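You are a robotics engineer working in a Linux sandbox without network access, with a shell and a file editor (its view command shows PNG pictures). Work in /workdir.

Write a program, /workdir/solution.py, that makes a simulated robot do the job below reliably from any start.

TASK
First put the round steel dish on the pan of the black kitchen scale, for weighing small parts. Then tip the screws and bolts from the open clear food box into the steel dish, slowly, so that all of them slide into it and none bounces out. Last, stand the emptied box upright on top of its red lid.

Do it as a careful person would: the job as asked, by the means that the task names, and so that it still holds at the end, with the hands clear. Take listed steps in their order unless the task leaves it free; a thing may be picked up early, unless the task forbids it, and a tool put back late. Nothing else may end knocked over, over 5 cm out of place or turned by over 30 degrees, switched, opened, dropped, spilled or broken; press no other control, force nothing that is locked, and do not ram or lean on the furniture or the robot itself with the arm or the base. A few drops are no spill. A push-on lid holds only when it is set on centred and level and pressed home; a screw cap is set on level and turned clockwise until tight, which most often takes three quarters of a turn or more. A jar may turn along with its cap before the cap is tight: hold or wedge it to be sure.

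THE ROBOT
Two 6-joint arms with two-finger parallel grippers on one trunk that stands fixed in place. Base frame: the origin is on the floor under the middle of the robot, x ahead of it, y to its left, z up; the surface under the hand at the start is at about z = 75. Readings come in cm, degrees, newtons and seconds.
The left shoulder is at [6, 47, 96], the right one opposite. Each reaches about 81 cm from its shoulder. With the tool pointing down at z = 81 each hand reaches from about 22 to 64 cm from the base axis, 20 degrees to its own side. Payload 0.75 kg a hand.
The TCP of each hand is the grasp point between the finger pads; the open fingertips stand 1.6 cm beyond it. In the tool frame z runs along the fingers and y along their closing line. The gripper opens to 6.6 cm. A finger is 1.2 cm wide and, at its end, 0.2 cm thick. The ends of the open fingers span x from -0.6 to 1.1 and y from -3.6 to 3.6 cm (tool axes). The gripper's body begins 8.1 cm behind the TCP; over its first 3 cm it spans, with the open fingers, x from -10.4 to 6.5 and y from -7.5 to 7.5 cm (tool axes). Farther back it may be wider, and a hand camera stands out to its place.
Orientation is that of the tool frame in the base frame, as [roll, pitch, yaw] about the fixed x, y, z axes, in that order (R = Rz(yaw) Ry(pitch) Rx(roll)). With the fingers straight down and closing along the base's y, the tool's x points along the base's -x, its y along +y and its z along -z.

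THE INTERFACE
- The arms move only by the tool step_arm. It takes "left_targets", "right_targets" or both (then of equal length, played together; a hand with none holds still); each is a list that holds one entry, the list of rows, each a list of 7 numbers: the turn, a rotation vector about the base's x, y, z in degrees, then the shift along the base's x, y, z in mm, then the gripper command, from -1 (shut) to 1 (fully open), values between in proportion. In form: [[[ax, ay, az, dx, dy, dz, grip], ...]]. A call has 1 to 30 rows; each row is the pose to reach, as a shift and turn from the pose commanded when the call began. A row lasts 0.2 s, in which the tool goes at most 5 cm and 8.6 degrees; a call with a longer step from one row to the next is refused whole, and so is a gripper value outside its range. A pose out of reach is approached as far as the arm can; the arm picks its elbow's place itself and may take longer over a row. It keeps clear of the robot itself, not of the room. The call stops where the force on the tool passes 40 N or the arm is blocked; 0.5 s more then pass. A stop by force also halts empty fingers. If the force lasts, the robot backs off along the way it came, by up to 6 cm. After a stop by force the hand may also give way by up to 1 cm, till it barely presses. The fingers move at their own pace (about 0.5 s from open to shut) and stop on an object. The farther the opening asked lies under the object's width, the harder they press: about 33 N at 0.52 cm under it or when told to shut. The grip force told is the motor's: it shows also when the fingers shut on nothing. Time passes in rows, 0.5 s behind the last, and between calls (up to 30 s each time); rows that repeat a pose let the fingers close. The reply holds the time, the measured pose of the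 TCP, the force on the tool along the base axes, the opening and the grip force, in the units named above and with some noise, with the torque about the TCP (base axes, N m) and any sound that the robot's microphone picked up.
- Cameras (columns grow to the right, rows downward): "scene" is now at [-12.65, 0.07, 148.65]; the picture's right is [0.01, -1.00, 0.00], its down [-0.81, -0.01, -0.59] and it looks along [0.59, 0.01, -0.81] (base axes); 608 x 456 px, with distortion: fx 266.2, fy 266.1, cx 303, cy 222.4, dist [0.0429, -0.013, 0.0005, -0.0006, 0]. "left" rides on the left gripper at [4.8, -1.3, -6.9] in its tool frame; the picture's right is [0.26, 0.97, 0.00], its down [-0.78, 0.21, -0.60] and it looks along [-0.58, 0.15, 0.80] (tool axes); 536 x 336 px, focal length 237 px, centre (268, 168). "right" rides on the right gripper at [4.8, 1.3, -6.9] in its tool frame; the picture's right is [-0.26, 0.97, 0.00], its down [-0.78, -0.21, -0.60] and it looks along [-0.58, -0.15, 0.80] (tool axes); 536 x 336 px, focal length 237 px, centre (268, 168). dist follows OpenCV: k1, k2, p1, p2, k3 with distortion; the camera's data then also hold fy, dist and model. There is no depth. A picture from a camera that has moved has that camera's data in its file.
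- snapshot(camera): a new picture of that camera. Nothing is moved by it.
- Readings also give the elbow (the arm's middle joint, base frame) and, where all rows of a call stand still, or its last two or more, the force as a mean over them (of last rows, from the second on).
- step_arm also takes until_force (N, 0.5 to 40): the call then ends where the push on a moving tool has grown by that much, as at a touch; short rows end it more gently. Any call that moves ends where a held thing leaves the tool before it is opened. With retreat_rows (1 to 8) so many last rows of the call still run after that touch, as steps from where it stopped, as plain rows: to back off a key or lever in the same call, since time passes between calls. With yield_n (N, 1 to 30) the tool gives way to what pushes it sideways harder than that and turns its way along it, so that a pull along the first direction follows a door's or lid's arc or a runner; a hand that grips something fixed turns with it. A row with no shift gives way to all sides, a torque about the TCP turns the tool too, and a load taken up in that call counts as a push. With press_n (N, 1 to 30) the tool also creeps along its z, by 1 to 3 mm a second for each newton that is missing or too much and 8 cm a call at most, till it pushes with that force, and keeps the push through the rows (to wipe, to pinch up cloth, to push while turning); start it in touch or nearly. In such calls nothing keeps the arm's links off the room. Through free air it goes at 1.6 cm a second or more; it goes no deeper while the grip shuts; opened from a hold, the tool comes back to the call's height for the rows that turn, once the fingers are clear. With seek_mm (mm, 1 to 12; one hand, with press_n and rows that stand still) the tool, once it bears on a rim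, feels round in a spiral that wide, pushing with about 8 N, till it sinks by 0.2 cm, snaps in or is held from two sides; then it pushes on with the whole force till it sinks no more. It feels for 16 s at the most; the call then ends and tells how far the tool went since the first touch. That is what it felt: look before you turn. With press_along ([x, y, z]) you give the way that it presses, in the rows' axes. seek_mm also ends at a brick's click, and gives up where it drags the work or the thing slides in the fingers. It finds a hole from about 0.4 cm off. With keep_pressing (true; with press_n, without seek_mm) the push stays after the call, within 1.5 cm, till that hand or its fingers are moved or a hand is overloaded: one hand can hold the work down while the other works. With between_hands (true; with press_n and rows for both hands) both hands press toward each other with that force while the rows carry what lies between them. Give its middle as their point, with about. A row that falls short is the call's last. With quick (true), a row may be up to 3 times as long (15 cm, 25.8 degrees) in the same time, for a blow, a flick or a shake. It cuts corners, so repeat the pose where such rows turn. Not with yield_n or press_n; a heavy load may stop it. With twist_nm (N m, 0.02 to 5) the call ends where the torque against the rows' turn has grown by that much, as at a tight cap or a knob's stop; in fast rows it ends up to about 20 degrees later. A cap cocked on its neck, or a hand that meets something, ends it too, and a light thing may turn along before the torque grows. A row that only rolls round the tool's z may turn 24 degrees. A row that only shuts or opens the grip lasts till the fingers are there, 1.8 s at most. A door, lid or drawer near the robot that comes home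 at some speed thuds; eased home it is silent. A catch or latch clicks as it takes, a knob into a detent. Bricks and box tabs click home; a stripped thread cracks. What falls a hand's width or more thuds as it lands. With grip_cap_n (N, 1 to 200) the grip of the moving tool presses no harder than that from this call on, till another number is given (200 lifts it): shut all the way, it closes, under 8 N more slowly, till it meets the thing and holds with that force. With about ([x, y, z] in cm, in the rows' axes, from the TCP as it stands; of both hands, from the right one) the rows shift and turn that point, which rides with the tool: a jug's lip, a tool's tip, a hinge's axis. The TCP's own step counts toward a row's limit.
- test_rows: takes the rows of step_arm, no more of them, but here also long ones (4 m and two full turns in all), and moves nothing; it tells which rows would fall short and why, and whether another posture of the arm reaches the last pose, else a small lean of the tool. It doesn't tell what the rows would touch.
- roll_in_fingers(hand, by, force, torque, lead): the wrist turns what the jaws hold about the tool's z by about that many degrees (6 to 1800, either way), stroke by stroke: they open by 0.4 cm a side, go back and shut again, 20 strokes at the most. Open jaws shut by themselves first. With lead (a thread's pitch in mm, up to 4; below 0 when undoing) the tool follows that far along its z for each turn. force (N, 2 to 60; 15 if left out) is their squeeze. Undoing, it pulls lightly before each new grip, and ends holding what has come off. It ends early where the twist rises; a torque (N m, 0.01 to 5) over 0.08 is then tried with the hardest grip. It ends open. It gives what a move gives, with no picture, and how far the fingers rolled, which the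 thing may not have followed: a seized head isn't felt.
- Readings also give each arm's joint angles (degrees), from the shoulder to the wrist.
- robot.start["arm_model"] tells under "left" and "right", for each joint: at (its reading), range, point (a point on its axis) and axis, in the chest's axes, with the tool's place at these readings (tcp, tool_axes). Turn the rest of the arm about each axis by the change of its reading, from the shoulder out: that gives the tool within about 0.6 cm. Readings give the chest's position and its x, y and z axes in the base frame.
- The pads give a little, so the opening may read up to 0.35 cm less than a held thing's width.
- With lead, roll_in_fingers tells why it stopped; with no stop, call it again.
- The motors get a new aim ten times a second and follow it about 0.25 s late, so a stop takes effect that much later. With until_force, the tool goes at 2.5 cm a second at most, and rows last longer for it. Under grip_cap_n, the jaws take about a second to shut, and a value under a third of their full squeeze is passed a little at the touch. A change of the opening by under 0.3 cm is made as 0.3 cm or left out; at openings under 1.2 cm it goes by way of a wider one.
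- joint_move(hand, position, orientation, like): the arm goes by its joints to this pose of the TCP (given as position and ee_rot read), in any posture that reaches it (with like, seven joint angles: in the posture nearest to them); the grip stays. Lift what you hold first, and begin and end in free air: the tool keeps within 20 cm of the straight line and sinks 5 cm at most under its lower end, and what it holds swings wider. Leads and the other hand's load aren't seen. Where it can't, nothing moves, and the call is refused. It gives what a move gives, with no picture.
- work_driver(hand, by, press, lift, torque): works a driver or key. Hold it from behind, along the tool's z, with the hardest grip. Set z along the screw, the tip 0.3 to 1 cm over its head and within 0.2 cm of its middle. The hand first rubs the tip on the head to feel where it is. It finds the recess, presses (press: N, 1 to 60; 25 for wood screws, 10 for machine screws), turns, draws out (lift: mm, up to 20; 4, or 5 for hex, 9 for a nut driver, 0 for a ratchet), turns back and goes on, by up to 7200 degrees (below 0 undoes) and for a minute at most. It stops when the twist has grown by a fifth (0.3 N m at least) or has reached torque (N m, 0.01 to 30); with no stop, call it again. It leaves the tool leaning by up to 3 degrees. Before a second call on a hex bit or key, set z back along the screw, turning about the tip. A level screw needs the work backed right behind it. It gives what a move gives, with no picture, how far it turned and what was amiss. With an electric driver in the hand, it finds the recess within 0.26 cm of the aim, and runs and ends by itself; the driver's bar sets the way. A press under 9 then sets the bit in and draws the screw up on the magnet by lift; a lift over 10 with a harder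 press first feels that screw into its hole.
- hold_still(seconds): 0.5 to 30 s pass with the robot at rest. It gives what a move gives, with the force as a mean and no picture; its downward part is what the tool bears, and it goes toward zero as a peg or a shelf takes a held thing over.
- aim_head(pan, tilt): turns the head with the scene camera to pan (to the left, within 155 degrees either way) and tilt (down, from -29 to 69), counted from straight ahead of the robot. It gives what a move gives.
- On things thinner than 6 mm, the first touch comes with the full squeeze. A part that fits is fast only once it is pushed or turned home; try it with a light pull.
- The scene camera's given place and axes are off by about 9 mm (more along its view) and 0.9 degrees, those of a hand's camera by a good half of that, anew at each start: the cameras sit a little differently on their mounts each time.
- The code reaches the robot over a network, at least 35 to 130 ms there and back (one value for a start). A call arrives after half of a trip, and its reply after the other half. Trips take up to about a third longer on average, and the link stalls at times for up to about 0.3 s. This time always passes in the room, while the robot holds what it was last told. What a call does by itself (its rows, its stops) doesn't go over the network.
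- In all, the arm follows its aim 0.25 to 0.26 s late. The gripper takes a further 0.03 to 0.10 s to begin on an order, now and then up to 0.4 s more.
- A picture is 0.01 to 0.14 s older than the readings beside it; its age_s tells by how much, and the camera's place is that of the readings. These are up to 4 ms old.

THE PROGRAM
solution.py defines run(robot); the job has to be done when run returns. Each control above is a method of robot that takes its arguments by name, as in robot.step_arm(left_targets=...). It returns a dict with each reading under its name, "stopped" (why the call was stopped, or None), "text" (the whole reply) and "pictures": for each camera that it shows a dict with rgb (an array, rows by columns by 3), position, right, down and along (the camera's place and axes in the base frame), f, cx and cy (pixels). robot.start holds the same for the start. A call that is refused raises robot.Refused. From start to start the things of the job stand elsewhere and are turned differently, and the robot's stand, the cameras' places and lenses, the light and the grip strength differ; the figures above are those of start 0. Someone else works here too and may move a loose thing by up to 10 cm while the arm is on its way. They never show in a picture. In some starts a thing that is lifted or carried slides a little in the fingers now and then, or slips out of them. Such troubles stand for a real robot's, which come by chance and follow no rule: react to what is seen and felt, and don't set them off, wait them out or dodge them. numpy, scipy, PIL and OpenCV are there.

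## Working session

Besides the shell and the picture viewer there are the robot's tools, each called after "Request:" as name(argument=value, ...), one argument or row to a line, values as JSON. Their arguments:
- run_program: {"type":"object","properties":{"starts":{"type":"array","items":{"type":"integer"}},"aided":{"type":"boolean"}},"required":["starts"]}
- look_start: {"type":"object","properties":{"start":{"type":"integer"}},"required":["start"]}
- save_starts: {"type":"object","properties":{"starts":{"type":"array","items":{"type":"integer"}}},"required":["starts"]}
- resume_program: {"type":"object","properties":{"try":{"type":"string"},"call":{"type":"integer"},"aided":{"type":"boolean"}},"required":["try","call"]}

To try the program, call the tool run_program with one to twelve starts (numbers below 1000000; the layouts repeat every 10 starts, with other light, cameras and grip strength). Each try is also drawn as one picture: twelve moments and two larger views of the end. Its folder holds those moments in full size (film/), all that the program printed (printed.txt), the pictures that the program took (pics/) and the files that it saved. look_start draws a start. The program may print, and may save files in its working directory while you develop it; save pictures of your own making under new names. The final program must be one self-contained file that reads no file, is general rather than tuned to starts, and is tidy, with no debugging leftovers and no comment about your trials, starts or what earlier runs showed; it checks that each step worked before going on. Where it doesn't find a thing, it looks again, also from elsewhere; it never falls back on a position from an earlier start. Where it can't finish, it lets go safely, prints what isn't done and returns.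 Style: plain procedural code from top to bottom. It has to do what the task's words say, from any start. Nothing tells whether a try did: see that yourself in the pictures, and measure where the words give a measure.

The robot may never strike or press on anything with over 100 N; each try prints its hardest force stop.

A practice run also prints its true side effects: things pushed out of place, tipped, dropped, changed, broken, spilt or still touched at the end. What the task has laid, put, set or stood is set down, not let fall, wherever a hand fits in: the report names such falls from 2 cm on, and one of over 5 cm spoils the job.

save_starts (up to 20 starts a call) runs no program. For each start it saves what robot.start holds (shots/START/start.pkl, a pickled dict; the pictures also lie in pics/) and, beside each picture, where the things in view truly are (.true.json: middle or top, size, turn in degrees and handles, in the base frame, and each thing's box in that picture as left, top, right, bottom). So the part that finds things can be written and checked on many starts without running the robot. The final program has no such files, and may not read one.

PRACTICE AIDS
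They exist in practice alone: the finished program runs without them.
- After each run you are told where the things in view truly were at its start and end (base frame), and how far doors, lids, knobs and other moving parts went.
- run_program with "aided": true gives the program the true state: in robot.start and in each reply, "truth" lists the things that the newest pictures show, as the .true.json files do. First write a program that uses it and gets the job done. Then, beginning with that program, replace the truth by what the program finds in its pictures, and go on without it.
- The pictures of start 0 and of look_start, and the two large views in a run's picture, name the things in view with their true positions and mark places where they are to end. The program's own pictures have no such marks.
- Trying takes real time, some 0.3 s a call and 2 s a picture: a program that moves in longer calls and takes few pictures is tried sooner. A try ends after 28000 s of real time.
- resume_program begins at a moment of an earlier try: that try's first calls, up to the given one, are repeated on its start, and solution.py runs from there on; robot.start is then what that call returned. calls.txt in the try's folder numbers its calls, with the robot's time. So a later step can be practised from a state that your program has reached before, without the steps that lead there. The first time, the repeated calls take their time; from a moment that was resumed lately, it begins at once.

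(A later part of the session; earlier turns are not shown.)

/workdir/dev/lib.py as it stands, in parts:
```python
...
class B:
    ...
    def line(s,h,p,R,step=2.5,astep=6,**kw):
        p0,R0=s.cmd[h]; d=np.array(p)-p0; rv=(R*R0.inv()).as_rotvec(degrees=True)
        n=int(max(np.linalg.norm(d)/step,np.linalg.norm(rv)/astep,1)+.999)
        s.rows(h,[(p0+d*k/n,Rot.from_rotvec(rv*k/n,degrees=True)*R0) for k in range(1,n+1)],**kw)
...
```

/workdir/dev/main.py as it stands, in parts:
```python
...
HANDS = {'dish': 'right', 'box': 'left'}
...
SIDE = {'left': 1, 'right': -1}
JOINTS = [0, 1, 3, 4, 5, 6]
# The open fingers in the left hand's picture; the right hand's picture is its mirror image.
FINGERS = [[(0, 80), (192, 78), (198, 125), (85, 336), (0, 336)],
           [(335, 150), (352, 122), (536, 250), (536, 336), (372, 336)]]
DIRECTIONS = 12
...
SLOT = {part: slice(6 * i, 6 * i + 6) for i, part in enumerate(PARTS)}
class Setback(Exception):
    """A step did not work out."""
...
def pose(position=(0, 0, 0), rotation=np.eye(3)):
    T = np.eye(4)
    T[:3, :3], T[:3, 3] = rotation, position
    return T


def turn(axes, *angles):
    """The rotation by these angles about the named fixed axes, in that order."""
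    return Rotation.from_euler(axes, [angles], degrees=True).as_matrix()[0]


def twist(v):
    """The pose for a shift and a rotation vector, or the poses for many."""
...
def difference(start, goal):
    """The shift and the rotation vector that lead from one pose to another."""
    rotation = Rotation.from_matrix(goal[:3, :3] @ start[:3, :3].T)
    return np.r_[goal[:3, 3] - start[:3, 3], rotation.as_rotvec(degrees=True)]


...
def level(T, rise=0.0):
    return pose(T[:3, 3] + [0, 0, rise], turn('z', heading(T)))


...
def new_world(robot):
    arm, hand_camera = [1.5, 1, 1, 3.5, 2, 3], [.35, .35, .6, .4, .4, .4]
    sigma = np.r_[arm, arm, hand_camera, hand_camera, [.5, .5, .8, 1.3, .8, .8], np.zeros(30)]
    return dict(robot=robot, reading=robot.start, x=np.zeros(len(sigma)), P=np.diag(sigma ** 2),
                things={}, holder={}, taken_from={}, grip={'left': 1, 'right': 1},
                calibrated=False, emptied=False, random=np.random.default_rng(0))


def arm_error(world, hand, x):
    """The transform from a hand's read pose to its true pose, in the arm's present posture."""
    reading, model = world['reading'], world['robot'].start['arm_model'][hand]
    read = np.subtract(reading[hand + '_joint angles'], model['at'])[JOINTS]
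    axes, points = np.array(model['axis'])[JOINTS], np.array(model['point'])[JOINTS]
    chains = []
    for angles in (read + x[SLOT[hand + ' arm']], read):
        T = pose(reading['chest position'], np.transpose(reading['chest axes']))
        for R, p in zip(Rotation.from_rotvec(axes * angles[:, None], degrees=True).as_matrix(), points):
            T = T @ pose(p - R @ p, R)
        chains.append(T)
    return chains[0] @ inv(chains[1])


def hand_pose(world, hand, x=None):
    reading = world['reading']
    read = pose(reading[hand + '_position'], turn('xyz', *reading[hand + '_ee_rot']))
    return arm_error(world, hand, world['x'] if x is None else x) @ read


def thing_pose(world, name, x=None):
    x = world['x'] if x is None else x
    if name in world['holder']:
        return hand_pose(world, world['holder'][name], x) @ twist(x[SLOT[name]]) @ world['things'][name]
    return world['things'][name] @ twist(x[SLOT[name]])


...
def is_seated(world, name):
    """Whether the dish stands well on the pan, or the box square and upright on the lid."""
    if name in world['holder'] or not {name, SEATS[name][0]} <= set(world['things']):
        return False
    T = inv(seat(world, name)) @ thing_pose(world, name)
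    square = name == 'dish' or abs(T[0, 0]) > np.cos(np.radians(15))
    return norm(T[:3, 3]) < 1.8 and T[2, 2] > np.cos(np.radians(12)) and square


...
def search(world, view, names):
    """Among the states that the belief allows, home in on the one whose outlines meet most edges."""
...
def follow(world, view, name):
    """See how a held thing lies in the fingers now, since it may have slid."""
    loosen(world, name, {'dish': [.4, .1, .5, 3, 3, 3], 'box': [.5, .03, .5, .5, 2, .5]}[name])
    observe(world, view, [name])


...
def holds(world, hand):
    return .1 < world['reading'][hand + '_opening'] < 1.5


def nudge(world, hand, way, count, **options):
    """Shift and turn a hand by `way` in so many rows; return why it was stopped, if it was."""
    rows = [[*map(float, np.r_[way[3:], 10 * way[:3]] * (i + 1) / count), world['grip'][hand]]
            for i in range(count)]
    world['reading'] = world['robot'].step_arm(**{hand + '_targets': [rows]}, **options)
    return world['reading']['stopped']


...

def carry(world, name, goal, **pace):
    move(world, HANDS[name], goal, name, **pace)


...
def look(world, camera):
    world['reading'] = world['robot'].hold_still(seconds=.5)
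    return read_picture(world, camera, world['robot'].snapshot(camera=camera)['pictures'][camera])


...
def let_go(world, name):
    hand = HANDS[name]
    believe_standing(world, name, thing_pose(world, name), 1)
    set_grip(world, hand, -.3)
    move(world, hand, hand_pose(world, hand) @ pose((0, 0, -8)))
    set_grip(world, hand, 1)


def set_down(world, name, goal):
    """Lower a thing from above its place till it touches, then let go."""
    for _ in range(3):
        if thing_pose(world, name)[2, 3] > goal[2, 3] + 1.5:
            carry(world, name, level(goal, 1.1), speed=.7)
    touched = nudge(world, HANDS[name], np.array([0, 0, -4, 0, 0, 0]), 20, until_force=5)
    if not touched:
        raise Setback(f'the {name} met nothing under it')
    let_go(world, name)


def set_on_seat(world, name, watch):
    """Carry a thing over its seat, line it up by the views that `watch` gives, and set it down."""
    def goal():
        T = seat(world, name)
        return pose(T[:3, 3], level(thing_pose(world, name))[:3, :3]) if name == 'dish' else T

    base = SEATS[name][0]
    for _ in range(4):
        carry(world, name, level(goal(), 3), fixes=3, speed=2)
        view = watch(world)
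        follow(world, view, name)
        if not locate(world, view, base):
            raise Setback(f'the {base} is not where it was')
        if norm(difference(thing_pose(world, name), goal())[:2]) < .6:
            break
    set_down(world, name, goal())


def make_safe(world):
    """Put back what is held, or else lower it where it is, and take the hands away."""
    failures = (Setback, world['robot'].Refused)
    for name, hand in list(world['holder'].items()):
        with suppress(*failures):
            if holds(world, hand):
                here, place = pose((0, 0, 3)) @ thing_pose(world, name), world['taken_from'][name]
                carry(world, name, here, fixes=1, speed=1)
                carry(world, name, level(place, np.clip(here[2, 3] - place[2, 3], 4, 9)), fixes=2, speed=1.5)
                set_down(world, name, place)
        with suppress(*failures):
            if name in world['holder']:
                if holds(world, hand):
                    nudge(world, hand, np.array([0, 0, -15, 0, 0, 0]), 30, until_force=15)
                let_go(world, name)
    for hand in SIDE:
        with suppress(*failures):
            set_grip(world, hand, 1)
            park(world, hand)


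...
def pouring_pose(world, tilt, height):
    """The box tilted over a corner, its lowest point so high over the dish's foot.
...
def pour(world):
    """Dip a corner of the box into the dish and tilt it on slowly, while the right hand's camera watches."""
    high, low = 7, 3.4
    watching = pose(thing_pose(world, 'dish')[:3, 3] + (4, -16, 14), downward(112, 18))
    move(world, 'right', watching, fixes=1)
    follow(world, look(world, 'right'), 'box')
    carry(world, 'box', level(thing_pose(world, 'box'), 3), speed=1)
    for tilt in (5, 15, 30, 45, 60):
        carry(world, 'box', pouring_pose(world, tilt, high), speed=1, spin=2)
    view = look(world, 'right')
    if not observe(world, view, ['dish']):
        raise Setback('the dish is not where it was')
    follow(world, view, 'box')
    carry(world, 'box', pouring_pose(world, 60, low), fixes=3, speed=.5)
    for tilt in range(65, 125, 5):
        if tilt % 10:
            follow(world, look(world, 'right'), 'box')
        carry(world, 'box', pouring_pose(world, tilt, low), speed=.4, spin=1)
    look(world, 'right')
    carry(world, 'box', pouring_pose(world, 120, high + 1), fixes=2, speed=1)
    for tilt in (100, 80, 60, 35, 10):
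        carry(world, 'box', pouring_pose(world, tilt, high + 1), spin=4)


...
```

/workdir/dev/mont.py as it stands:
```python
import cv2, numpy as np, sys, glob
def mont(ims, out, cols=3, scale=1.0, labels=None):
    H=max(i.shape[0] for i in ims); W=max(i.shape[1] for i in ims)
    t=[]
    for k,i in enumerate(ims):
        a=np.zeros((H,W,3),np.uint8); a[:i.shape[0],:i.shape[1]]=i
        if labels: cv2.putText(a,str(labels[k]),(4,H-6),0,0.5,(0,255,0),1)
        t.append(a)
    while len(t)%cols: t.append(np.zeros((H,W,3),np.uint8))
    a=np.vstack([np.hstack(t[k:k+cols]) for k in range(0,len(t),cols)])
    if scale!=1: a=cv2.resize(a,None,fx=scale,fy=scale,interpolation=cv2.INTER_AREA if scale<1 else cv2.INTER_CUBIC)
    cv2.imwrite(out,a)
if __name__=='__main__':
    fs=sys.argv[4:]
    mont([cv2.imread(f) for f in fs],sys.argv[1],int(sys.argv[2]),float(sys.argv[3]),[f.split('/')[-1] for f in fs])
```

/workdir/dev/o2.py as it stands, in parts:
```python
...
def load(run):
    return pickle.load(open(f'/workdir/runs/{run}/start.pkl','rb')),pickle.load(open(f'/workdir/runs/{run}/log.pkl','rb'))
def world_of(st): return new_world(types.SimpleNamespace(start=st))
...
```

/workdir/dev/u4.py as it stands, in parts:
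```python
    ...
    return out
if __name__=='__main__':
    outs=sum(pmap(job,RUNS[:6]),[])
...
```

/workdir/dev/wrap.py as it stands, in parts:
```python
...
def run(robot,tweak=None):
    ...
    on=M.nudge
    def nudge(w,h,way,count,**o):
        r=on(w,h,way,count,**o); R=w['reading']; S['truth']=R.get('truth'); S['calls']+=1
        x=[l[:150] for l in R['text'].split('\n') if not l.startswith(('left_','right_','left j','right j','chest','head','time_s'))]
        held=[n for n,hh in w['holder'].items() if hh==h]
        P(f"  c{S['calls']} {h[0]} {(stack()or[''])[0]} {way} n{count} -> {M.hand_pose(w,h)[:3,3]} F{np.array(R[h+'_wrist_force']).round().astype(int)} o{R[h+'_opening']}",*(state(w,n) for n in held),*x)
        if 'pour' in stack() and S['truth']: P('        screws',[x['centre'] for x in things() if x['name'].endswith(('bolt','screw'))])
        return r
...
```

Request:
run_program(
  starts=[11,12,13,14,15,16],
  aided=true,
)

```text
start 11: the program ran to its end; ended at 146 s after 100 calls; force stops 0; side effects: none; picture: runs/009_start11/film.png
truly, at the start (base frame, cm): steel parts dish middle [33.8, -27.7, 77.1], turned 20.0 degrees; kitchen scale pan top [41.8, -1.0, 76.8], turned -90.0 degrees; food box middle [38.0, 18.0, 78.0], turned 0.0 degrees; steel bolt middle [38.3, 19.2, 75.6], turned -90.0 degrees; brass bolt middle [35.2, 19.2, 75.6], turned -90.0 degrees; nylon wing screw middle [41.0, 18.0, 75.7], turned -90.0 degrees; nylon wing screw middle [32.6, 17.1, 75.7], turned -90.0 degrees; lid middle [57.0, 19.9, 76.3], turned -90.0 degrees; kitchen scale tare button middle [31.4, -6.5, 76.9], slid to -0.0 (shut 0.0, open 0.2); kitchen scale middle [40.0, -1.0, 75.9], turned -90.0 degrees; pliers middle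 [55.8, -21.7, 75.8], turned -118.0 degrees
truly, at the end (base frame, cm): steel parts dish middle [33.8, -27.7, 77.1], turned 20.0 degrees; kitchen scale pan top [41.8, -1.0, 76.8], turned -90.0 degrees; food box middle [38.0, 18.0, 78.0], turned 0.0 degrees; steel bolt middle [38.3, 19.2, 75.6], turned -90.0 degrees; brass bolt middle [35.2, 19.2, 75.6], turned -90.0 degrees; nylon wing screw middle [41.0, 18.0, 75.7], turned -90.0 degrees; nylon wing screw middle [32.6, 17.1, 75.7], turned -90.0 degrees; lid middle [57.0, 19.9, 76.3], turned -90.0 degrees; kitchen scale middle [40.0, -1.0, 75.9], turned -90.0 degrees; kitchen scale tare button middle [31.4, -6.5, 76.9], slid to -0.0 (shut 0.0, open 0.2); pliers middle [55.8, -21.7, 75.8], turned -118.0 degrees; servo tester power button middle [72.2, -14.1, 77.8], slid to -0.0 (shut 0.0, open 0.2); servo tester middle [75.0, -16.5, 77.4], turned -74.0 degrees; cell checker middle [72.5, -30.5, 76.8], turned -103.0 degrees; foam repair panel middle [55.0, -43.5, 75.8], turned -76.0 degrees
truly, parts that move: kitchen scale tare button slides from 0 (shut) to 2 (open) mm: -0 at the start, -0 to -0 on the way, -0 at the end; servo tester knob turns from -120 (shut) to 120 (open) degrees: -120 at the start, -120 to -120 on the way, -120 at the end; compartment box lid turns from 0 (shut) to 181 (open) degrees: 181 at the start, 181 to 181 on the way, 181 at the end; servo tester power button slides from 0 (shut) to 2 (open) mm: -0 at the start, -0 to -0 on the way, -0 at the end

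start 12: the program ran to its end; ended at 140 s after 100 calls; force stops 0; side effects: none; picture: runs/009_start12/film.png
truly, at the start (base frame, cm): steel parts dish middle [35.2, -29.0, 77.1], turned 86.0 degrees; kitchen scale pan top [36.8, 4.0, 76.8], turned -90.0 degrees; food box middle [33.0, 23.0, 78.0], turned 0.0 degrees; steel bolt middle [33.3, 24.2, 75.6], turned -90.0 degrees; brass bolt middle [30.2, 24.2, 75.6], turned -90.0 degrees; nylon wing screw middle [36.0, 23.0, 75.7], turned -90.0 degrees; nylon wing screw middle [27.6, 22.1, 75.7], turned -90.0 degrees; lid middle [52.0, 24.9, 76.3], turned -90.0 degrees; kitchen scale tare button middle [26.4, -1.5, 76.9], slid to -0.0 (shut 0.0, open 0.2); kitchen scale middle [35.0, 4.0, 75.9], turned -90.0 degrees; pliers middle [50.8, -16.7, 75.8], turned -118.0 degrees; foam repair panel middle [50.0, -38.5, 75.8], turned -76.0 degrees; servo tester knob middle [68.1, -14.1, 78.6], turned to -120.0 degrees (shut -120.0, open 120.0)
truly, at the end (base frame, cm): steel parts dish middle [35.2, -29.0, 77.1], turned 86.0 degrees; kitchen scale pan top [36.8, 4.0, 76.8], turned -90.0 degrees; food box middle [33.0, 23.0, 78.0], turned 0.0 degrees; steel bolt middle [33.3, 24.2, 75.6], turned -90.0 degrees; brass bolt middle [30.2, 24.2, 75.6], turned -90.0 degrees; nylon wing screw middle [36.0, 23.0, 75.7], turned -90.0 degrees; nylon wing screw middle [27.6, 22.1, 75.7], turned -90.0 degrees; lid middle [52.0, 24.9, 76.3], turned -90.0 degrees; kitchen scale middle [35.0, 4.0, 75.9], turned -90.0 degrees; kitchen scale tare button middle [26.4, -1.5, 76.9], slid to -0.0 (shut 0.0, open 0.2); pliers middle [50.8, -16.7, 75.8], turned -118.0 degrees; servo tester power button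 middle [67.2, -9.1, 77.8], slid to -0.0 (shut 0.0, open 0.2); servo tester knob middle [68.1, -14.1, 78.6], turned to -120.0 degrees (shut -120.0, open 120.0); servo tester middle [70.0, -11.5, 77.4], turned -74.0 degrees; servo arm middle [72.9, -12.2, 80.1], turned to -60.0 degrees (shut -60.0, open 60.0); cell checker middle [67.5, -25.5, 76.8], turned -103.0 degrees
truly, parts that move: kitchen scale tare button slides from 0 (shut) to 2 (open) mm: -0 at the start, -0 to -0 on the way, -0 at the end; servo tester knob turns from -120 (shut) to 120 (open) degrees: -120 at the start, -120 to -120 on the way, -120 at the end; compartment box lid turns from 0 (shut) to 181 (open) degrees: 181 at the start, 181 to 181 on the way, 181 at the end; servo tester power button slides from 0 (shut) to 2 (open) mm: -0 at the start, -0 to -0 on the way, -0 at the end; servo arm turns from -60 (shut) to 60 (open) degrees: -60 at the start, -60 to -60 on the way, -60 at the end

start 13: the program ran to its end; ended at 150 s after 100 calls; force stops 0; side effects: none; picture: runs/009_start13/film.png
truly, at the start (base frame, cm): steel parts dish middle [25.6, -19.9, 77.1], turned -93.0 degrees; kitchen scale pan top [36.8, 9.0, 76.8], turned -90.0 degrees; food box middle [33.0, 28.0, 78.0], turned 0.0 degrees; steel bolt middle [33.3, 29.2, 75.6], turned -90.0 degrees; nylon wing screw middle [36.0, 28.0, 75.7], turned -90.0 degrees; nylon wing screw middle [27.6, 27.1, 75.7], turned -90.0 degrees; lid middle [52.0, 29.9, 76.3], turned -90.0 degrees; kitchen scale tare button middle [26.4, 3.5, 76.9], slid to -0.0 (shut 0.0, open 0.2); kitchen scale middle [35.0, 9.0, 75.9], turned -90.0 degrees; pliers middle [50.8, -11.7, 75.8], turned -118.0 degrees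; foam repair panel middle [50.0, -33.5, 75.8], turned -76.0 degrees
truly, at the end (base frame, cm): steel parts dish middle [25.6, -19.9, 77.1], turned -93.0 degrees; kitchen scale pan top [36.8, 9.0, 76.8], turned -90.0 degrees; food box middle [33.0, 28.0, 78.0], turned 0.0 degrees; steel bolt middle [33.3, 29.2, 75.6], turned -90.0 degrees; nylon wing screw middle [36.0, 28.0, 75.7], turned -90.0 degrees; nylon wing screw middle [27.6, 27.1, 75.7], turned -90.0 degrees; lid middle [52.0, 29.9, 76.3], turned -90.0 degrees; pliers middle [50.8, -11.7, 75.8], turned -118.0 degrees; kitchen scale middle [35.0, 9.0, 75.9], turned -90.0 degrees; kitchen scale tare button middle [26.4, 3.5, 76.9], slid to -0.0 (shut 0.0, open 0.2); servo tester power button middle [67.2, -4.1, 77.8], slid to -0.0 (shut 0.0, open 0.2); servo tester knob middle [68.1, -9.1, 78.6], turned to -120.0 degrees (shut -120.0, open 120.0); servo tester middle [70.0, -6.5, 77.4], turned -74.0 degrees; foam repair panel middle [50.0, -33.5, 75.8], turned -76.0 degrees; cell checker middle [67.5, -20.5, 76.8], turned -103.0 degrees; servo arm middle [72.9, -7.2, 80.1], turned to -60.0 degrees (shut -60.0, open 60.0)
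truly, parts that move: kitchen scale tare button slides from 0 (shut) to 2 (open) mm: -0 at the start, -0 to -0 on the way, -0 at the end; servo tester knob turns from -120 (shut) to 120 (open) degrees: -120 at the start, -120 to -120 on the way, -120 at the end; servo tester power button slides from 0 (shut) to 2 (open) mm: -0 at the start, -0 to -0 on the way, -0 at the end; servo arm turns from -60 (shut) to 60 (open) degrees: -60 at the start, -60 to -60 on the way, -60 at the end

start 14: the program ran to its end; ended at 146 s after 100 calls; force stops 0; side effects: none; picture: runs/009_start14/film.png
truly, at the start (base frame, cm): steel parts dish middle [37.8, -21.3, 77.1], turned -121.0 degrees; kitchen scale pan top [41.8, -1.0, 76.8], turned -90.0 degrees; food box middle [38.0, 18.0, 78.0], turned 0.0 degrees; steel bolt middle [38.3, 19.2, 75.6], turned -90.0 degrees; nylon wing screw middle [41.0, 18.0, 75.7], turned -90.0 degrees; nylon wing screw middle [32.6, 17.1, 75.7], turned -90.0 degrees; lid middle [57.0, 19.9, 76.3], turned -90.0 degrees; kitchen scale tare button middle [31.4, -6.5, 76.9], slid to -0.0 (shut 0.0, open 0.2); kitchen scale middle [40.0, -1.0, 75.9], turned -90.0 degrees; pliers middle [55.8, -21.7, 75.8], turned -118.0 degrees
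truly, at the end (base frame, cm): steel parts dish middle [37.8, -21.3, 77.1], turned -121.0 degrees; kitchen scale pan top [41.8, -1.0, 76.8], turned -90.0 degrees; food box middle [38.0, 18.0, 78.0], turned 0.0 degrees; steel bolt middle [38.3, 19.2, 75.6], turned -90.0 degrees; nylon wing screw middle [41.0, 18.0, 75.7], turned -90.0 degrees; nylon wing screw middle [32.6, 17.1, 75.7], turned -90.0 degrees; lid middle [57.0, 19.9, 76.3], turned -90.0 degrees; kitchen scale middle [40.0, -1.0, 75.9], turned -90.0 degrees; kitchen scale tare button middle [31.4, -6.5, 76.9], slid to -0.0 (shut 0.0, open 0.2); pliers middle [55.8, -21.7, 75.8], turned -118.0 degrees; servo tester power button middle [72.2, -14.1, 77.8], slid to -0.0 (shut 0.0, open 0.2); servo tester knob middle [73.1, -19.1, 78.6], turned to -120.0 degrees (shut -120.0, open 120.0); servo tester middle [75.0, -16.5, 77.4], turned -74.0 degrees; cell checker middle [72.5, -30.5, 76.8], turned -103.0 degrees; foam repair panel middle [55.0, -43.5, 75.8], turned -76.0 degrees
truly, parts that move: kitchen scale tare button slides from 0 (shut) to 2 (open) mm: -0 at the start, -0 to -0 on the way, -0 at the end; servo tester knob turns from -120 (shut) to 120 (open) degrees: -120 at the start, -120 to -120 on the way, -120 at the end; compartment box lid turns from 0 (shut) to 181 (open) degrees: 181 at the start, 181 to 181 on the way, 181 at the end; servo tester power button slides from 0 (shut) to 2 (open) mm: -0 at the start, -0 to -0 on the way, -0 at the end

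start 15: the program ran to its end; ended at 143 s after 100 calls; force stops 0; side effects: none; picture: runs/009_start15/film.png
truly, at the start (base frame, cm): steel parts dish middle [32.2, -20.5, 77.1], turned -62.0 degrees; kitchen scale pan top [36.8, 4.0, 76.8], turned -90.0 degrees; food box middle [33.0, 23.0, 78.0], turned 0.0 degrees; steel bolt middle [33.3, 24.2, 75.6], turned -90.0 degrees; brass bolt middle [30.2, 24.2, 75.6], turned -90.0 degrees; nylon wing screw middle [36.0, 23.0, 75.7], turned -90.0 degrees; nylon wing screw middle [27.6, 22.1, 75.7], turned -90.0 degrees; lid middle [52.0, 24.9, 76.3], turned -90.0 degrees; kitchen scale middle [35.0, 4.0, 75.9], turned -90.0 degrees; kitchen scale tare button middle [26.4, -1.5, 76.9], slid to -0.0 (shut 0.0, open 0.2); pliers middle [50.8, -16.7, 75.8], turned -118.0 degrees; foam repair panel middle [50.0, -38.5, 75.8], turned -76.0 degrees; servo tester power button middle [67.2, -9.1, 77.8], slid to -0.0 (shut 0.0, open 0.2); servo tester knob middle [68.0, -14.2, 78.6], turned to -120.0 degrees (shut -120.0, open 120.0)
truly, at the end (base frame, cm): steel parts dish middle [32.2, -20.5, 77.1], turned -62.0 degrees; kitchen scale pan top [36.8, 4.0, 76.8], turned -90.0 degrees; food box middle [33.0, 23.0, 78.0], turned 0.0 degrees; steel bolt middle [33.3, 24.2, 75.6], turned -90.0 degrees; brass bolt middle [30.2, 24.2, 75.6], turned -90.0 degrees; nylon wing screw middle [36.0, 23.0, 75.7], turned -90.0 degrees; nylon wing screw middle [27.6, 22.1, 75.7], turned -90.0 degrees; lid middle [52.0, 24.9, 76.3], turned -90.0 degrees; kitchen scale middle [35.0, 4.0, 75.9], turned -90.0 degrees; pliers middle [50.8, -16.7, 75.8], turned -118.0 degrees; kitchen scale tare button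 middle [26.4, -1.5, 76.9], slid to -0.0 (shut 0.0, open 0.2); servo tester power button middle [67.2, -9.1, 77.8], slid to -0.0 (shut 0.0, open 0.2); servo tester knob middle [68.0, -14.2, 78.6], turned to -120.0 degrees (shut -120.0, open 120.0); servo tester middle [70.0, -11.5, 77.4], turned -74.0 degrees; servo arm middle [72.9, -12.2, 80.1], turned to -60.0 degrees (shut -60.0, open 60.0); cell checker middle [67.5, -25.5, 76.8], turned -103.0 degrees
truly, parts that move: kitchen scale tare button slides from 0 (shut) to 2 (open) mm: -0 at the start, -0 to -0 on the way, -0 at the end; servo tester power button slides from 0 (shut) to 2 (open) mm: -0 at the start, -0 to -0 on the way, -0 at the end; servo tester knob turns from -120 (shut) to 120 (open) degrees: -120 at the start, -120 to -120 on the way, -120 at the end; compartment box lid turns from 0 (shut) to 181 (open) degrees: 181 at the start, 181 to 181 on the way, 181 at the end; servo arm turns from -60 (shut) to 60 (open) degrees: -60 at the start, -60 to -60 on the way, -60 at the end

start 16: the program ran to its end; ended at 142 s after 99 calls; force stops 0; side effects: none; picture: runs/009_start16/film.png
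truly, at the start (base frame, cm): steel parts dish middle [33.6, -28.5, 77.1], turned 33.0 degrees; kitchen scale pan top [41.8, -1.0, 76.8], turned -90.0 degrees; food box middle [38.0, 18.0, 78.0], turned 0.0 degrees; steel bolt middle [38.3, 19.2, 75.6], turned -90.0 degrees; brass bolt middle [35.2, 19.2, 75.6], turned -90.0 degrees; nylon wing screw middle [41.0, 18.0, 75.7], turned -90.0 degrees; nylon wing screw middle [32.6, 17.1, 75.7], turned -90.0 degrees; lid middle [57.0, 19.9, 76.3], turned -90.0 degrees; kitchen scale middle [40.0, -1.0, 75.9], turned -90.0 degrees; kitchen scale tare button middle [31.4, -6.5, 76.9], slid to -0.0 (shut 0.0, open 0.2); pliers middle [55.8, -21.7, 75.8], turned -118.0 degrees
truly, at the end (base frame, cm): steel parts dish middle [33.6, -28.5, 77.1], turned 33.0 degrees; kitchen scale pan top [41.8, -1.0, 76.8], turned -90.0 degrees; food box middle [38.0, 18.0, 78.0], turned 0.0 degrees; steel bolt middle [38.3, 19.2, 75.6], turned -90.0 degrees; brass bolt middle [35.2, 19.2, 75.6], turned -90.0 degrees; nylon wing screw middle [41.0, 18.0, 75.7], turned -90.0 degrees; nylon wing screw middle [32.6, 17.1, 75.7], turned -90.0 degrees; lid middle [57.0, 19.9, 76.3], turned -90.0 degrees; kitchen scale middle [40.0, -1.0, 75.9], turned -90.0 degrees; kitchen scale tare button middle [31.4, -6.5, 76.9], slid to -0.0 (shut 0.0, open 0.2); pliers middle [55.8, -21.7, 75.8], turned -118.0 degrees; servo tester power button middle [72.2, -14.1, 77.8], slid to -0.0 (shut 0.0, open 0.2); servo tester knob middle [73.1, -19.1, 78.6], turned to -120.0 degrees (shut -120.0, open 120.0); servo tester middle [75.0, -16.5, 77.4], turned -74.0 degrees; cell checker middle [72.5, -30.5, 76.8], turned -103.0 degrees; foam repair panel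 middle [55.0, -43.5, 75.8], turned -76.0 degrees
truly, parts that move: kitchen scale tare button slides from 0 (shut) to 2 (open) mm: -0 at the start, -0 to -0 on the way, -0 at the end; servo tester knob turns from -120 (shut) to 120 (open) degrees: -120 at the start, -120 to -120 on the way, -120 at the end; compartment box lid turns from 0 (shut) to 181 (open) degrees: 181 at the start, 181 to 181 on the way, 181 at the end; servo tester power button slides from 0 (shut) to 2 (open) mm: -0 at the start, -0 to -0 on the way, -0 at the end
```

```bash
cd /workdir; cat > dev/f1.py <<'EOF'
from o2 import *
def jac(st,r,hand):
    model=st['arm_model'][hand]; read=np.subtract(r[hand+'_joint angles'],model['at'])[JOINTS]
    axes,points=np.array(model['axis'])[JOINTS],np.array(model['point'])[JOINTS]
    T=pose(r['chest position'],np.transpose(r['chest axes'])); cols=[]; tcp=np.array(r[hand+'_position'])
    for R,p,a in zip(Rotation.from_rotvec(axes*read[:,None],degrees=True).as_matrix(),points,axes):
        aw=T[:3,:3]@a; pw=(T@[*p,1])[:3]; cols.append(np.r_[np.radians(np.cross(aw,tcp-pw)),aw]); T=T@pose(p-R@p,R)
    return np.array(cols).T
def rp(r,h): return pose(r[h+'_position'],turn('xyz',*r[h+'_ee_rot']))
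def data(run):
    st=pickle.load(open(f'runs/{run}/start.pkl','rb')); L=pickle.load(open(f'runs/{run}/moves.pkl','rb'))
    cmd={h:rp(st,h) for h in SIDE}; D=[]
    for h,way,n,a,b in L:
        c=cmd[h]; cmd[h]=pose(c[:3,3]+way[:3],twist(way)[:3,:3]@c[:3,:3])
        if 'out of reach' in b['text']: print('reach',run)
        J=jac(st,b,h); lag=np.linalg.solve(J,difference(rp(b,h),cmd[h]))
        dq=np.subtract(b[h+'_joint angles'],a[h+'_joint angles'])[JOINTS]
        tau=J.T@np.r_[np.array(b[h+'_wrist_force'])*.01*57.3,b[h+'_ft_torque']]
        D.append((h,dq,lag,tau,np.linalg.cond(J),np.array(b[h+'_joint angles'])[JOINTS]))
    return D
if __name__=='__main__':
    W,H=250,170; im=np.full((H*6,W*6,3),255,np.uint8)
    for r,k in enumerate(range(11,17)):
        D=data(f'009_start{k}')
        for j in range(6):
            cv2.line(im,(j*W,r*H+H//2),(j*W+W,r*H+H//2),(200,200,200)); cv2.line(im,(j*W+W//2,r*H),(j*W+W//2,r*H+H),(200,200,200)); cv2.rectangle(im,(j*W,r*H),(j*W+W,r*H+H),(0,0,0))
            for h,dq,lag,tau,c,q in D:
                cv2.circle(im,(int(j*W+W/2+np.tanh(dq[j]/4)*W*.48),int(r*H+H/2-np.clip(lag[j]/2.5,-1,1)*H*.48)),2,(0,0,255) if h=='left' else (255,0,0),-1)
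        for hh in SIDE:
            s=f'{k} {hh:5s}'
            for j in range(6):
                p=[d[2][j] for d in D if d[0]==hh and d[1][j]>.4]; m=[d[2][j] for d in D if d[0]==hh and d[1][j]<-.4]
                s+=f' | {np.median(p):5.2f} {np.median(m):5.2f} ±{(np.std(p)+np.std(m))/2:.2f}'
            print(s)
    cv2.imwrite('m.png',im)
EOF
python3 dev/f1.py
```

```text
11 left  |  0.13 -0.22 ±0.31 |  0.99 -1.21 ±0.57 | -0.25 -1.26 ±0.91 |  0.20 -0.27 ±0.52 |  0.61  0.35 ±1.42 |  0.31 -0.54 ±0.56
11 right |  0.28  0.08 ±0.27 |  1.42 -0.66 ±0.55 |  0.01 -1.23 ±0.50 | -0.02 -0.36 ±0.19 |  0.34 -0.99 ±0.76 |  0.26 -0.04 ±0.26
12 left  |  0.11 -0.19 ±0.28 |  0.82 -1.53 ±0.57 | -0.18 -1.32 ±0.90 |  0.15 -0.34 ±0.48 |  0.75  0.32 ±1.31 |  0.39 -0.50 ±0.52
12 right |  0.36  0.33 ±0.32 |  1.51 -0.46 ±0.57 |  0.15 -1.72 ±0.74 | -0.13 -0.55 ±0.23 | -0.44 -1.03 ±0.90 |  0.33 -0.02 ±0.24
13 left  |  0.10 -0.28 ±0.33 |  0.81 -1.44 ±0.49 | -0.53 -1.31 ±0.74 |  0.23 -0.18 ±0.54 |  0.80  0.41 ±1.15 |  0.12 -0.41 ±0.51
13 right |  0.68  0.50 ±0.38 |  1.65 -0.70 ±0.54 |  0.18 -1.25 ±0.71 | -0.27 -0.80 ±0.19 | -0.59 -1.28 ±0.91 |  0.74  0.23 ±0.29
14 left  |  0.16 -0.10 ±0.33 |  1.11 -1.26 ±0.69 | -0.59 -1.45 ±1.01 |  0.08 -0.39 ±0.46 |  0.87  0.31 ±1.47 |  0.24 -0.23 ±0.52
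14 right |  0.32  0.23 ±0.32 |  1.40 -0.65 ±0.50 | -0.10 -1.58 ±0.60 | -0.07 -0.48 ±0.19 |  0.26 -0.94 ±0.82 |  0.47 -0.09 ±0.27
15 left  |  0.15 -0.19 ±0.30 |  1.07 -1.37 ±0.56 | -0.19 -1.52 ±0.89 |  0.30 -0.25 ±0.55 |  0.55  0.33 ±1.37 |  0.35 -0.44 ±0.61
15 right |  0.22  0.38 ±0.36 |  1.67 -0.82 ±0.51 |  0.17 -1.29 ±0.71 | -0.13 -0.55 ±0.19 | -0.51 -1.22 ±0.94 |  0.37  0.04 ±0.25
16 left  |  0.13 -0.18 ±0.35 |  1.12 -1.24 ±0.61 | -0.38 -1.21 ±0.98 |  0.09 -0.26 ±0.61 |  0.59  0.26 ±1.55 |  0.46 -0.64 ±0.66
16 right |  0.43  0.05 ±0.25 |  1.33 -1.12 ±0.50 | -0.11 -1.51 ±0.53 |  0.07 -0.50 ±0.22 |  0.24 -0.91 ±0.65 |  0.47 -0.06 ±0.27
```

View /workdir/m.png

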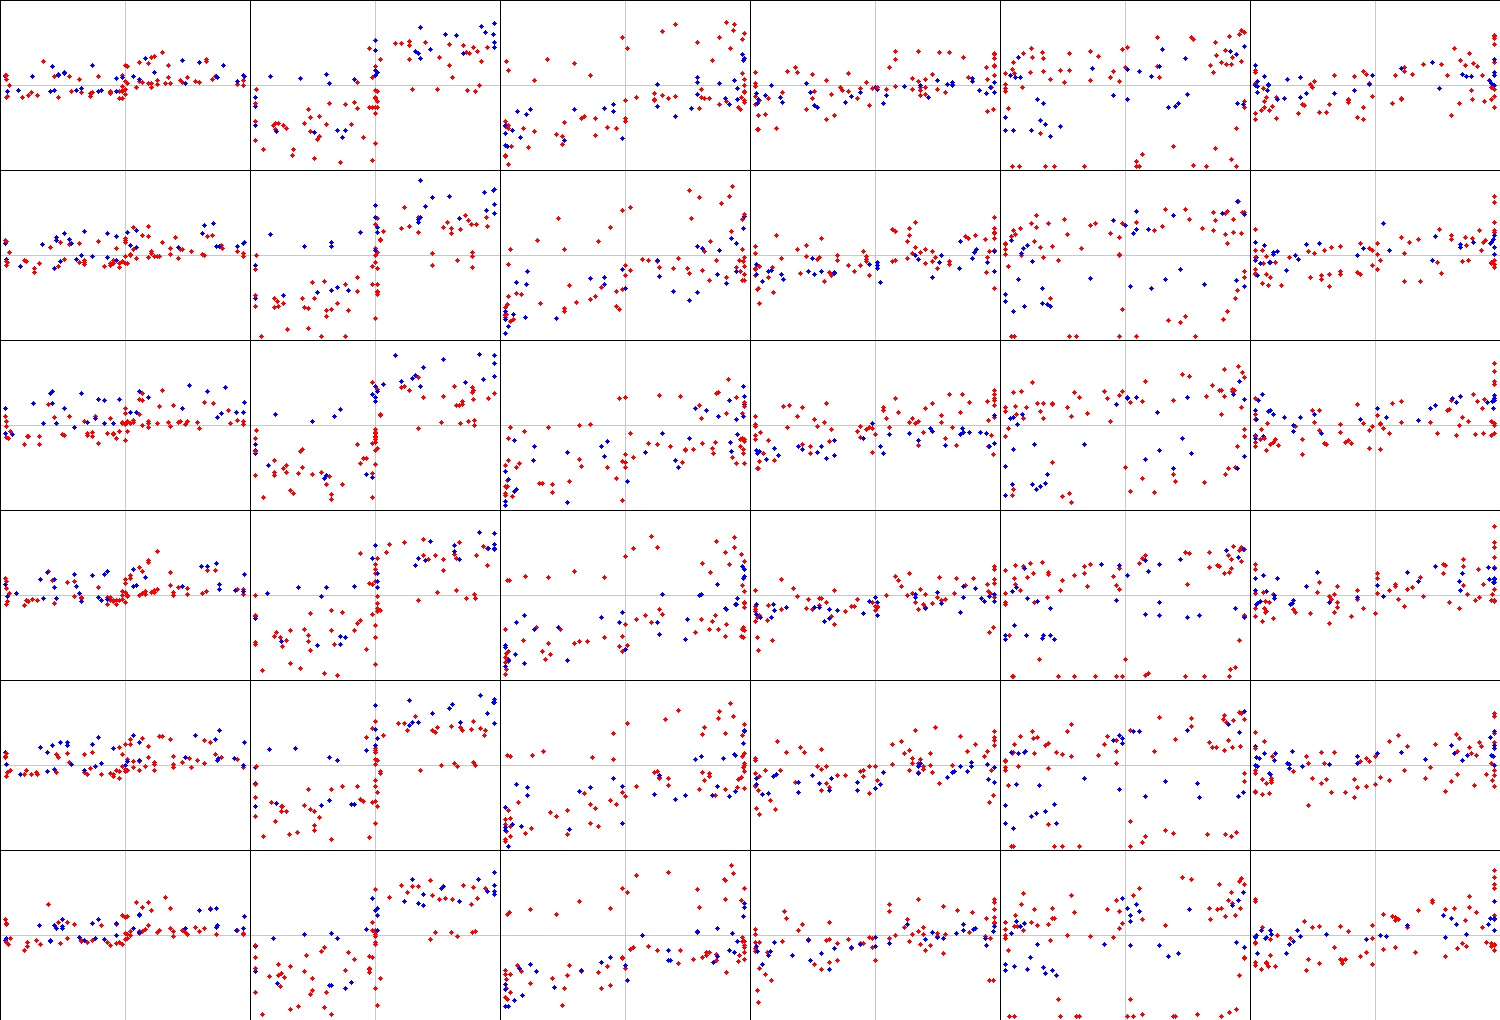

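```bash
cd /workdir; cat > dev/f2.py <<'EOF'
from f1 import *
def seqs(run):
    st=pickle.load(open(f'runs/{run}/start.pkl','rb')); L=pickle.load(open(f'runs/{run}/moves.pkl','rb'))
    out=[]
    for h,way,n,a,b in L:
        J=(jac(st,a,h)+jac(st,b,h))/2
        cq=np.linalg.solve(J,way); dq=np.linalg.solve(J,difference(rp(a,h),rp(b,h)))
        out.append((h,cq,dq,J,norm(way[:3])<5.5 and norm(way[3:])<13,np.subtract(b[h+'_joint angles'],a[h+'_joint angles'])[JOINTS],b))
    return out
def sim(S,a):
    s={h:np.zeros(6) for h in SIDE}; E=[];E0=[];Q=[]
    for h,cq,dq,J,small,dj,b in S:
        new=np.clip(s[h]+cq,-a,a); pred=cq-(new-s[h]); s[h]=new
        if small: E.append(J@(dq-pred)); E0.append(J@(dq-cq)); Q.append(dq-pred)
    return np.array(E),np.array(E0),np.array(Q)
if __name__=='__main__':
    S=seqs('009_start11')
    for x in S[26:40]: print(x[0][0],'cmd',x[1],'got',x[5],'miss',x[1]-x[2])
    for k in range(11,17):
        S=seqs(f'009_start{k}')
        for hand in SIDE:
            Sh=[x for x in S if x[0]==hand]
            g=np.arange(0,2,.02); c=np.array([np.sqrt((sim(Sh,np.full(6,v))[2]**2).mean(0)) for v in g]); a=g[c.argmin(0)]
            E,E0,Q=sim(Sh,a); print(k,hand,'a',a,'rms',np.sqrt((E**2).mean(0)),'was',np.sqrt((E0**2).mean(0)),'maxz',abs(E[:,2]).max().round(1),abs(E0[:,2]).max().round(1))
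EOF
python3 dev/f2.py
```

```text
l cmd [-0.04 -1.27  2.96 -3.73 -1.97  1.05] got [ 0.  -0.4  3.  -3.1 -2.   0.6] miss [-0.06 -0.8  -0.11 -0.62 -0.04  0.43]
l cmd [-0.14 -2.46 -1.55  1.38  4.27 -1.1 ] got [ 0.  -2.1 -1.4  0.7  4.  -0.4] miss [-0.14 -0.34 -0.1   0.63  0.26 -0.65]
l cmd [  1.72   5.05 -10.24  -4.28   5.78   8.79] got [  1.4   2.9 -10.3  -3.7   5.8   8.4] miss [ 0.32  2.06  0.1  -0.57 -0.09  0.48]
l cmd [-4.52  1.45  0.16  4.26  5.13 -6.69] got [-4.2  1.2  0.   3.8  4.9 -6.4] miss [-0.3   0.12  0.32  0.5   0.15 -0.36]
l cmd [  3.24  -4.46  11.22  -1.37 -12.08  -0.09] got [  2.9  -2.4  11.   -0.9 -11.4  -0.4] miss [ 0.29 -1.97  0.13 -0.43 -0.59  0.22]
l cmd [-0.62  4.16 -9.92  3.55  6.24 -1.83] got [-0.2  1.8 -8.7  2.9  5.3 -1.6] miss [-0.47  2.41 -1.43  0.61  0.99 -0.16]
l cmd [ 1.03 -4.56  9.95 -2.97 -4.29 -0.59] got [ 0.6 -2.   8.5 -2.3 -3.3 -0.9] miss [ 0.49 -2.62  1.63 -0.68 -1.    0.35]
l cmd [-10.19  -4.66  14.88  28.38  -3.52 -22.43] got [ -9.7  -5.   15.   27.2  -4.2 -20.4] miss [-0.5   0.53 -0.5   0.4   1.09 -1.14]
l cmd [ -8.85   2.36   6.47  24.4    9.92 -17.68] got [ -8.8  -0.2   7.3  24.1   8.6 -17. ] miss [-0.08  2.28 -0.13  0.02  0.69 -0.32]
l cmd [-0.29  3.05 -3.41  0.47  2.37 -2.09] got [-0.5  2.9 -2.3  0.7  2.6 -2. ] miss [ 0.11  0.08 -1.   -0.26 -0.26 -0.09]
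l cmd [-1.31 -4.59  9.13  2.42 -3.86 -2.41] got [-1.2 -2.4  8.1  2.3 -3.3 -2.7] miss [-0.03 -2.09  0.86  0.05 -0.55  0.25]
l cmd [  2.45   2.75 -14.33  -8.48  -1.36   9.22] got [  2.    0.7 -13.3  -7.9  -1.2   8.7] miss [ 0.42  1.97 -0.96 -0.4  -0.02  0.48]
l cmd [-0.49 -1.51  5.63  1.93  4.39 -5.61] got [-0.1  0.   4.3  1.6  3.9 -5.1] miss [-0.37 -1.59  1.49  0.42  0.34 -0.59]
l cmd [-1.43 -1.62  4.96  1.29  0.02 -0.7 ] got [-1.5 -0.8  5.   1.3  0.1 -0.9] miss [-0.01 -0.74 -0.04 -0.05 -0.1   0.16]
11 left a [0.18 1.08 0.54 0.24 0.3  0.24] rms [0.08 0.08 0.17 0.21 0.21 0.21] was [0.27 0.25 0.93 0.71 0.85 0.32] maxz 0.4 2.3
11 right a [0.16 0.92 0.44 0.16 0.26 0.24] rms [0.06 0.06 0.2  0.24 0.34 0.21] was [0.26 0.16 0.9  0.74 0.94 0.32] maxz 0.4 1.6
12 left a [0.14 1.14 0.6  0.2  0.3  0.2 ] rms [0.12 0.08 0.2  0.32 0.24 0.2 ] was [0.31 0.24 0.95 0.74 0.79 0.3 ] maxz 0.5 2.5
12 right a [0.22 0.96 0.48 0.16 0.34 0.22] rms [0.1  0.09 0.19 0.3  0.27 0.19] was [0.29 0.17 0.87 0.73 0.94 0.38] maxz 0.5 1.7
13 left a [0.2  1.1  0.48 0.18 0.32 0.2 ] rms [0.09 0.09 0.21 0.28 0.23 0.24] was [0.27 0.22 0.98 0.77 0.79 0.39] maxz 0.6 2.4
13 right a [0.18 1.1  0.5  0.2  0.3  0.2 ] rms [0.1  0.09 0.22 0.26 0.33 0.31] was [0.27 0.15 1.05 0.89 1.01 0.32] maxz 0.5 2.1
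14 left a [0.14 1.1  0.4  0.2  0.28 0.22] rms [0.1  0.08 0.23 0.23 0.29 0.21] was [0.24 0.19 1.06 0.77 0.86 0.34] maxz 1.0 2.7
14 right a [0.2  0.92 0.5  0.2  0.34 0.3 ] rms [0.12 0.09 0.24 0.34 0.4  0.24] was [0.25 0.16 0.86 0.8  0.97 0.36] maxz 0.5 1.6
15 left a [0.16 1.16 0.6  0.2  0.28 0.14] rms [0.08 0.09 0.19 0.26 0.24 0.25] was [0.28 0.24 0.96 0.74 0.83 0.32] maxz 0.4 2.5
15 right a [0.16 1.02 0.46 0.22 0.36 0.22] rms [0.09 0.07 0.19 0.24 0.35 0.22] was [0.22 0.14 1.   0.85 1.04 0.39] maxz 0.4 2.1
16 left a [0.18 1.24 0.46 0.22 0.38 0.24] rms [0.08 0.06 0.18 0.22 0.24 0.22] was [0.27 0.19 1.09 0.81 0.94 0.38] maxz 0.7 2.7
16 right a [0.22 1.04 0.56 0.26 0.36 0.26] rms [0.11 0.09 0.21 0.25 0.33 0.3 ] was [0.27 0.16 0.99 0.84 0.96 0.32] maxz 0.5 2.1
```

```bash
cd /workdir; cp solution.py dev/exp009.py; python3 - <<'EOF'
s=open('dev/main.py').read()
def rep(a,b):
    global s
    assert s.count(a)==1,(s.count(a),a)
    s=s.replace(a,b)
def between(a,b,new):
    global s
    i=s.index(a); j=s.index(b,i); s=s[:i]+new+s[j:]
rep("""JOINTS = [0, 1, 3, 4, 5, 6]
""","""JOINTS = [0, 1, 3, 4, 5, 6]
# By how many degrees friction makes each joint trail its command.
FRICTION = np.array([.16, 1, .46, .18, .28, .2])
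""")
rep("""                things={}, holder={}, taken_from={}, grip={'left': 1, 'right': 1},
                calibrated=False, emptied=False, random=np.random.default_rng(0))""",
"""                things={}, holder={}, taken_from={}, calibrated=False, emptied=False,
                grip=dict.fromkeys(SIDE, 1), lag=dict.fromkeys(SIDE, 0 * FRICTION),
                random=np.random.default_rng(0))""")
between("def arm_error(","def hand_pose(",'''def joint_angles(world, hand):
    return np.array(world['reading'][hand + '_joint angles'])[JOINTS]


def model_pose(world, hand, angles):
    """Where the arm's model puts the tool at these joint angles."""
    reading, model = world['reading'], world['robot'].start['arm_model'][hand]
    at, axes, points = (np.array(model[key])[JOINTS] for key in ('at', 'axis', 'point'))
    T = pose(reading['chest position'], np.transpose(reading['chest axes']))
    for R, p in zip(Rotation.from_rotvec(axes * np.c_[angles - at], degrees=True).as_matrix(), points):
        T = T @ pose(p - R @ p, R)
    return T @ pose(model['tcp'])


def jacobian(world, hand, angles):
    T = model_pose(world, hand, angles)
    return np.transpose([difference(T, model_pose(world, hand, angles + d)) for d in .1 * np.eye(6)]) / .1


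def arm_error(world, hand, x):
    """The transform from a hand's read pose to its true pose, in the arm's present posture."""
    read = joint_angles(world, hand)
    return model_pose(world, hand, read + x[SLOT[hand + ' arm']]) @ inv(model_pose(world, hand, read))


''')
between("def nudge(","def carry(",'''def nudge(world, hand, way, count, lever=np.zeros(3), **options):
    """Shift and turn a hand by `way` in so many rows; return why it was stopped, if it was.

    The turn is about the point from which `lever` leads to the TCP. The rows lead each joint by as
    much as friction will hold it back.
    """
    angles, lag = joint_angles(world, hand), world['lag'][hand]
    J = jacobian(world, hand, angles)
    rows, last, lead = [], np.zeros(6), J @ lag
    for part in np.linspace(0, way, count + 1)[1:]:
        part[:3] += twist(part)[:3, :3] @ lever - lever
        change, last = np.linalg.pinv(J, 1e-3) @ (part - last), part
        angles = angles + change
        lag = np.clip(lag + np.clip(10 * change, -FRICTION, FRICTION), -FRICTION, FRICTION)
        J = jacobian(world, hand, angles)
        row = part + J @ lag - lead
        rows.append([*row[3:].tolist(), *(10 * row[:3]).tolist(), world['grip'][hand]])
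    world['reading'] = world['robot'].step_arm(**{hand + '_targets': [rows]}, **options)
    world['lag'][hand] = 0 * lag if world['reading']['stopped'] else lag
    return world['reading']['stopped']


def set_grip(world, hand, command):
    world['grip'][hand] = command
    nudge(world, hand, np.zeros(6), 4)


def move(world, hand, goal, load=None, fixes=0, speed=2.5, spin=5):
    """Bring a hand, or its load, to a pose. Each leg and fix starts from where it has really got to."""
    def here():
        return thing_pose(world, load) if load else hand_pose(world, hand)

    def parts(way, shift, angle):
        return int(max(norm(way[:3]) / shift, norm(way[3:]) / angle)) + 1

    for legs in [*range(parts(difference(here(), goal), 15, 30), 0, -1), *[1] * fixes]:
        way = difference(here(), goal) / legs
        if parts(way, .35, 1.5) == 1:
            break
        lever = (hand_pose(world, hand) - here())[:3, 3]
        stopped = nudge(world, hand, way, min(30, parts(way, speed, spin) + 1), lever)
        if stopped or (load and not holds(world, hand)):
            raise Setback(stopped or f'the {load} has left the hand')


''')
rep('''def carry(world, name, goal, **pace):
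    move(world, HANDS[name], goal, name, **pace)''','''def carry(world, name, goal, fixes=0, speed=2, spin=5):
    move(world, HANDS[name], goal, name, fixes, speed, spin)''')
between("def set_down(","def set_on_seat(",'''def feel_down(world, hand, depth, force):
    """Lower a hand till it meets this force. It is set going first, so that friction is not taken for it."""
    down = np.array([0, 0, -1, 0, 0, 0])
    return nudge(world, hand, .4 * down, 3) or nudge(world, hand, depth * down, 25, until_force=force)


def set_down(world, name, goal):
    """Lower a thing from above its place till it touches, then let go."""
    hand = HANDS[name]
    carry(world, name, level(goal, 1.6), fixes=1, speed=.7)
    for force in (5, 8):
        if not feel_down(world, hand, 4, force):
            raise Setback(f'the {name} met nothing under it')
        if thing_pose(world, name)[2, 3] < goal[2, 3] + .8:
            break
    let_go(world, name)


''')
rep("nudge(world, hand, np.array([0, 0, -15, 0, 0, 0]), 30, until_force=15)","feel_down(world, hand, 15, 10)")
rep("'dish': [.4, .1, .5, 3, 3, 3]","'dish': [.2, .1, .4, 3, 3, 3]")
rep("T[2, 2] > np.cos(np.radians(12)) and square","T[2, 2] > np.cos(np.radians(15)) and square")
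rep("level(goal(), 3), fixes=3, speed=2)","level(goal(), 3), fixes=2)")
rep("""    look(world, 'right')
    carry(world, 'box', pouring_pose(world, 120, high + 1)""","""    world['robot'].hold_still(seconds=1.5)
    carry(world, 'box', pouring_pose(world, 120, high + 1)""")
open('dev/main.py','w').write(s)
s=open('dev/wrap.py').read()
rep("def nudge(w,h,way,count,**o):\n        r=on(w,h,way,count,**o)","def nudge(w,h,way,count,*a,**o):\n        r=on(w,h,way,count,*a,**o)")
open('dev/wrap.py','w').write(s)
EOF
cat > solution.py <<'EOF'
import sys; sys.path.insert(0,'/workdir/dev')
import wrap
def run(robot): wrap.run(robot)
EOF
cat > dev/brief.py <<'EOF'
import sys,re
# prints the chosen parts of a log compactly
run,pat=sys.argv[1],sys.argv[2]
for l in open(f'/workdir/runs/{run}/log.txt'):
    if re.search(pat,l):
        l=re.sub(r'\[\s+','[',re.sub(r' +',' ',l.rstrip())); l=re.sub(r'\. ',' ',l).replace('.]',']').replace('-0 ','0 ')
        print(l[:int(sys.argv[3]) if len(sys.argv)>3 else 200])
EOF
```

```text
(no output)
```

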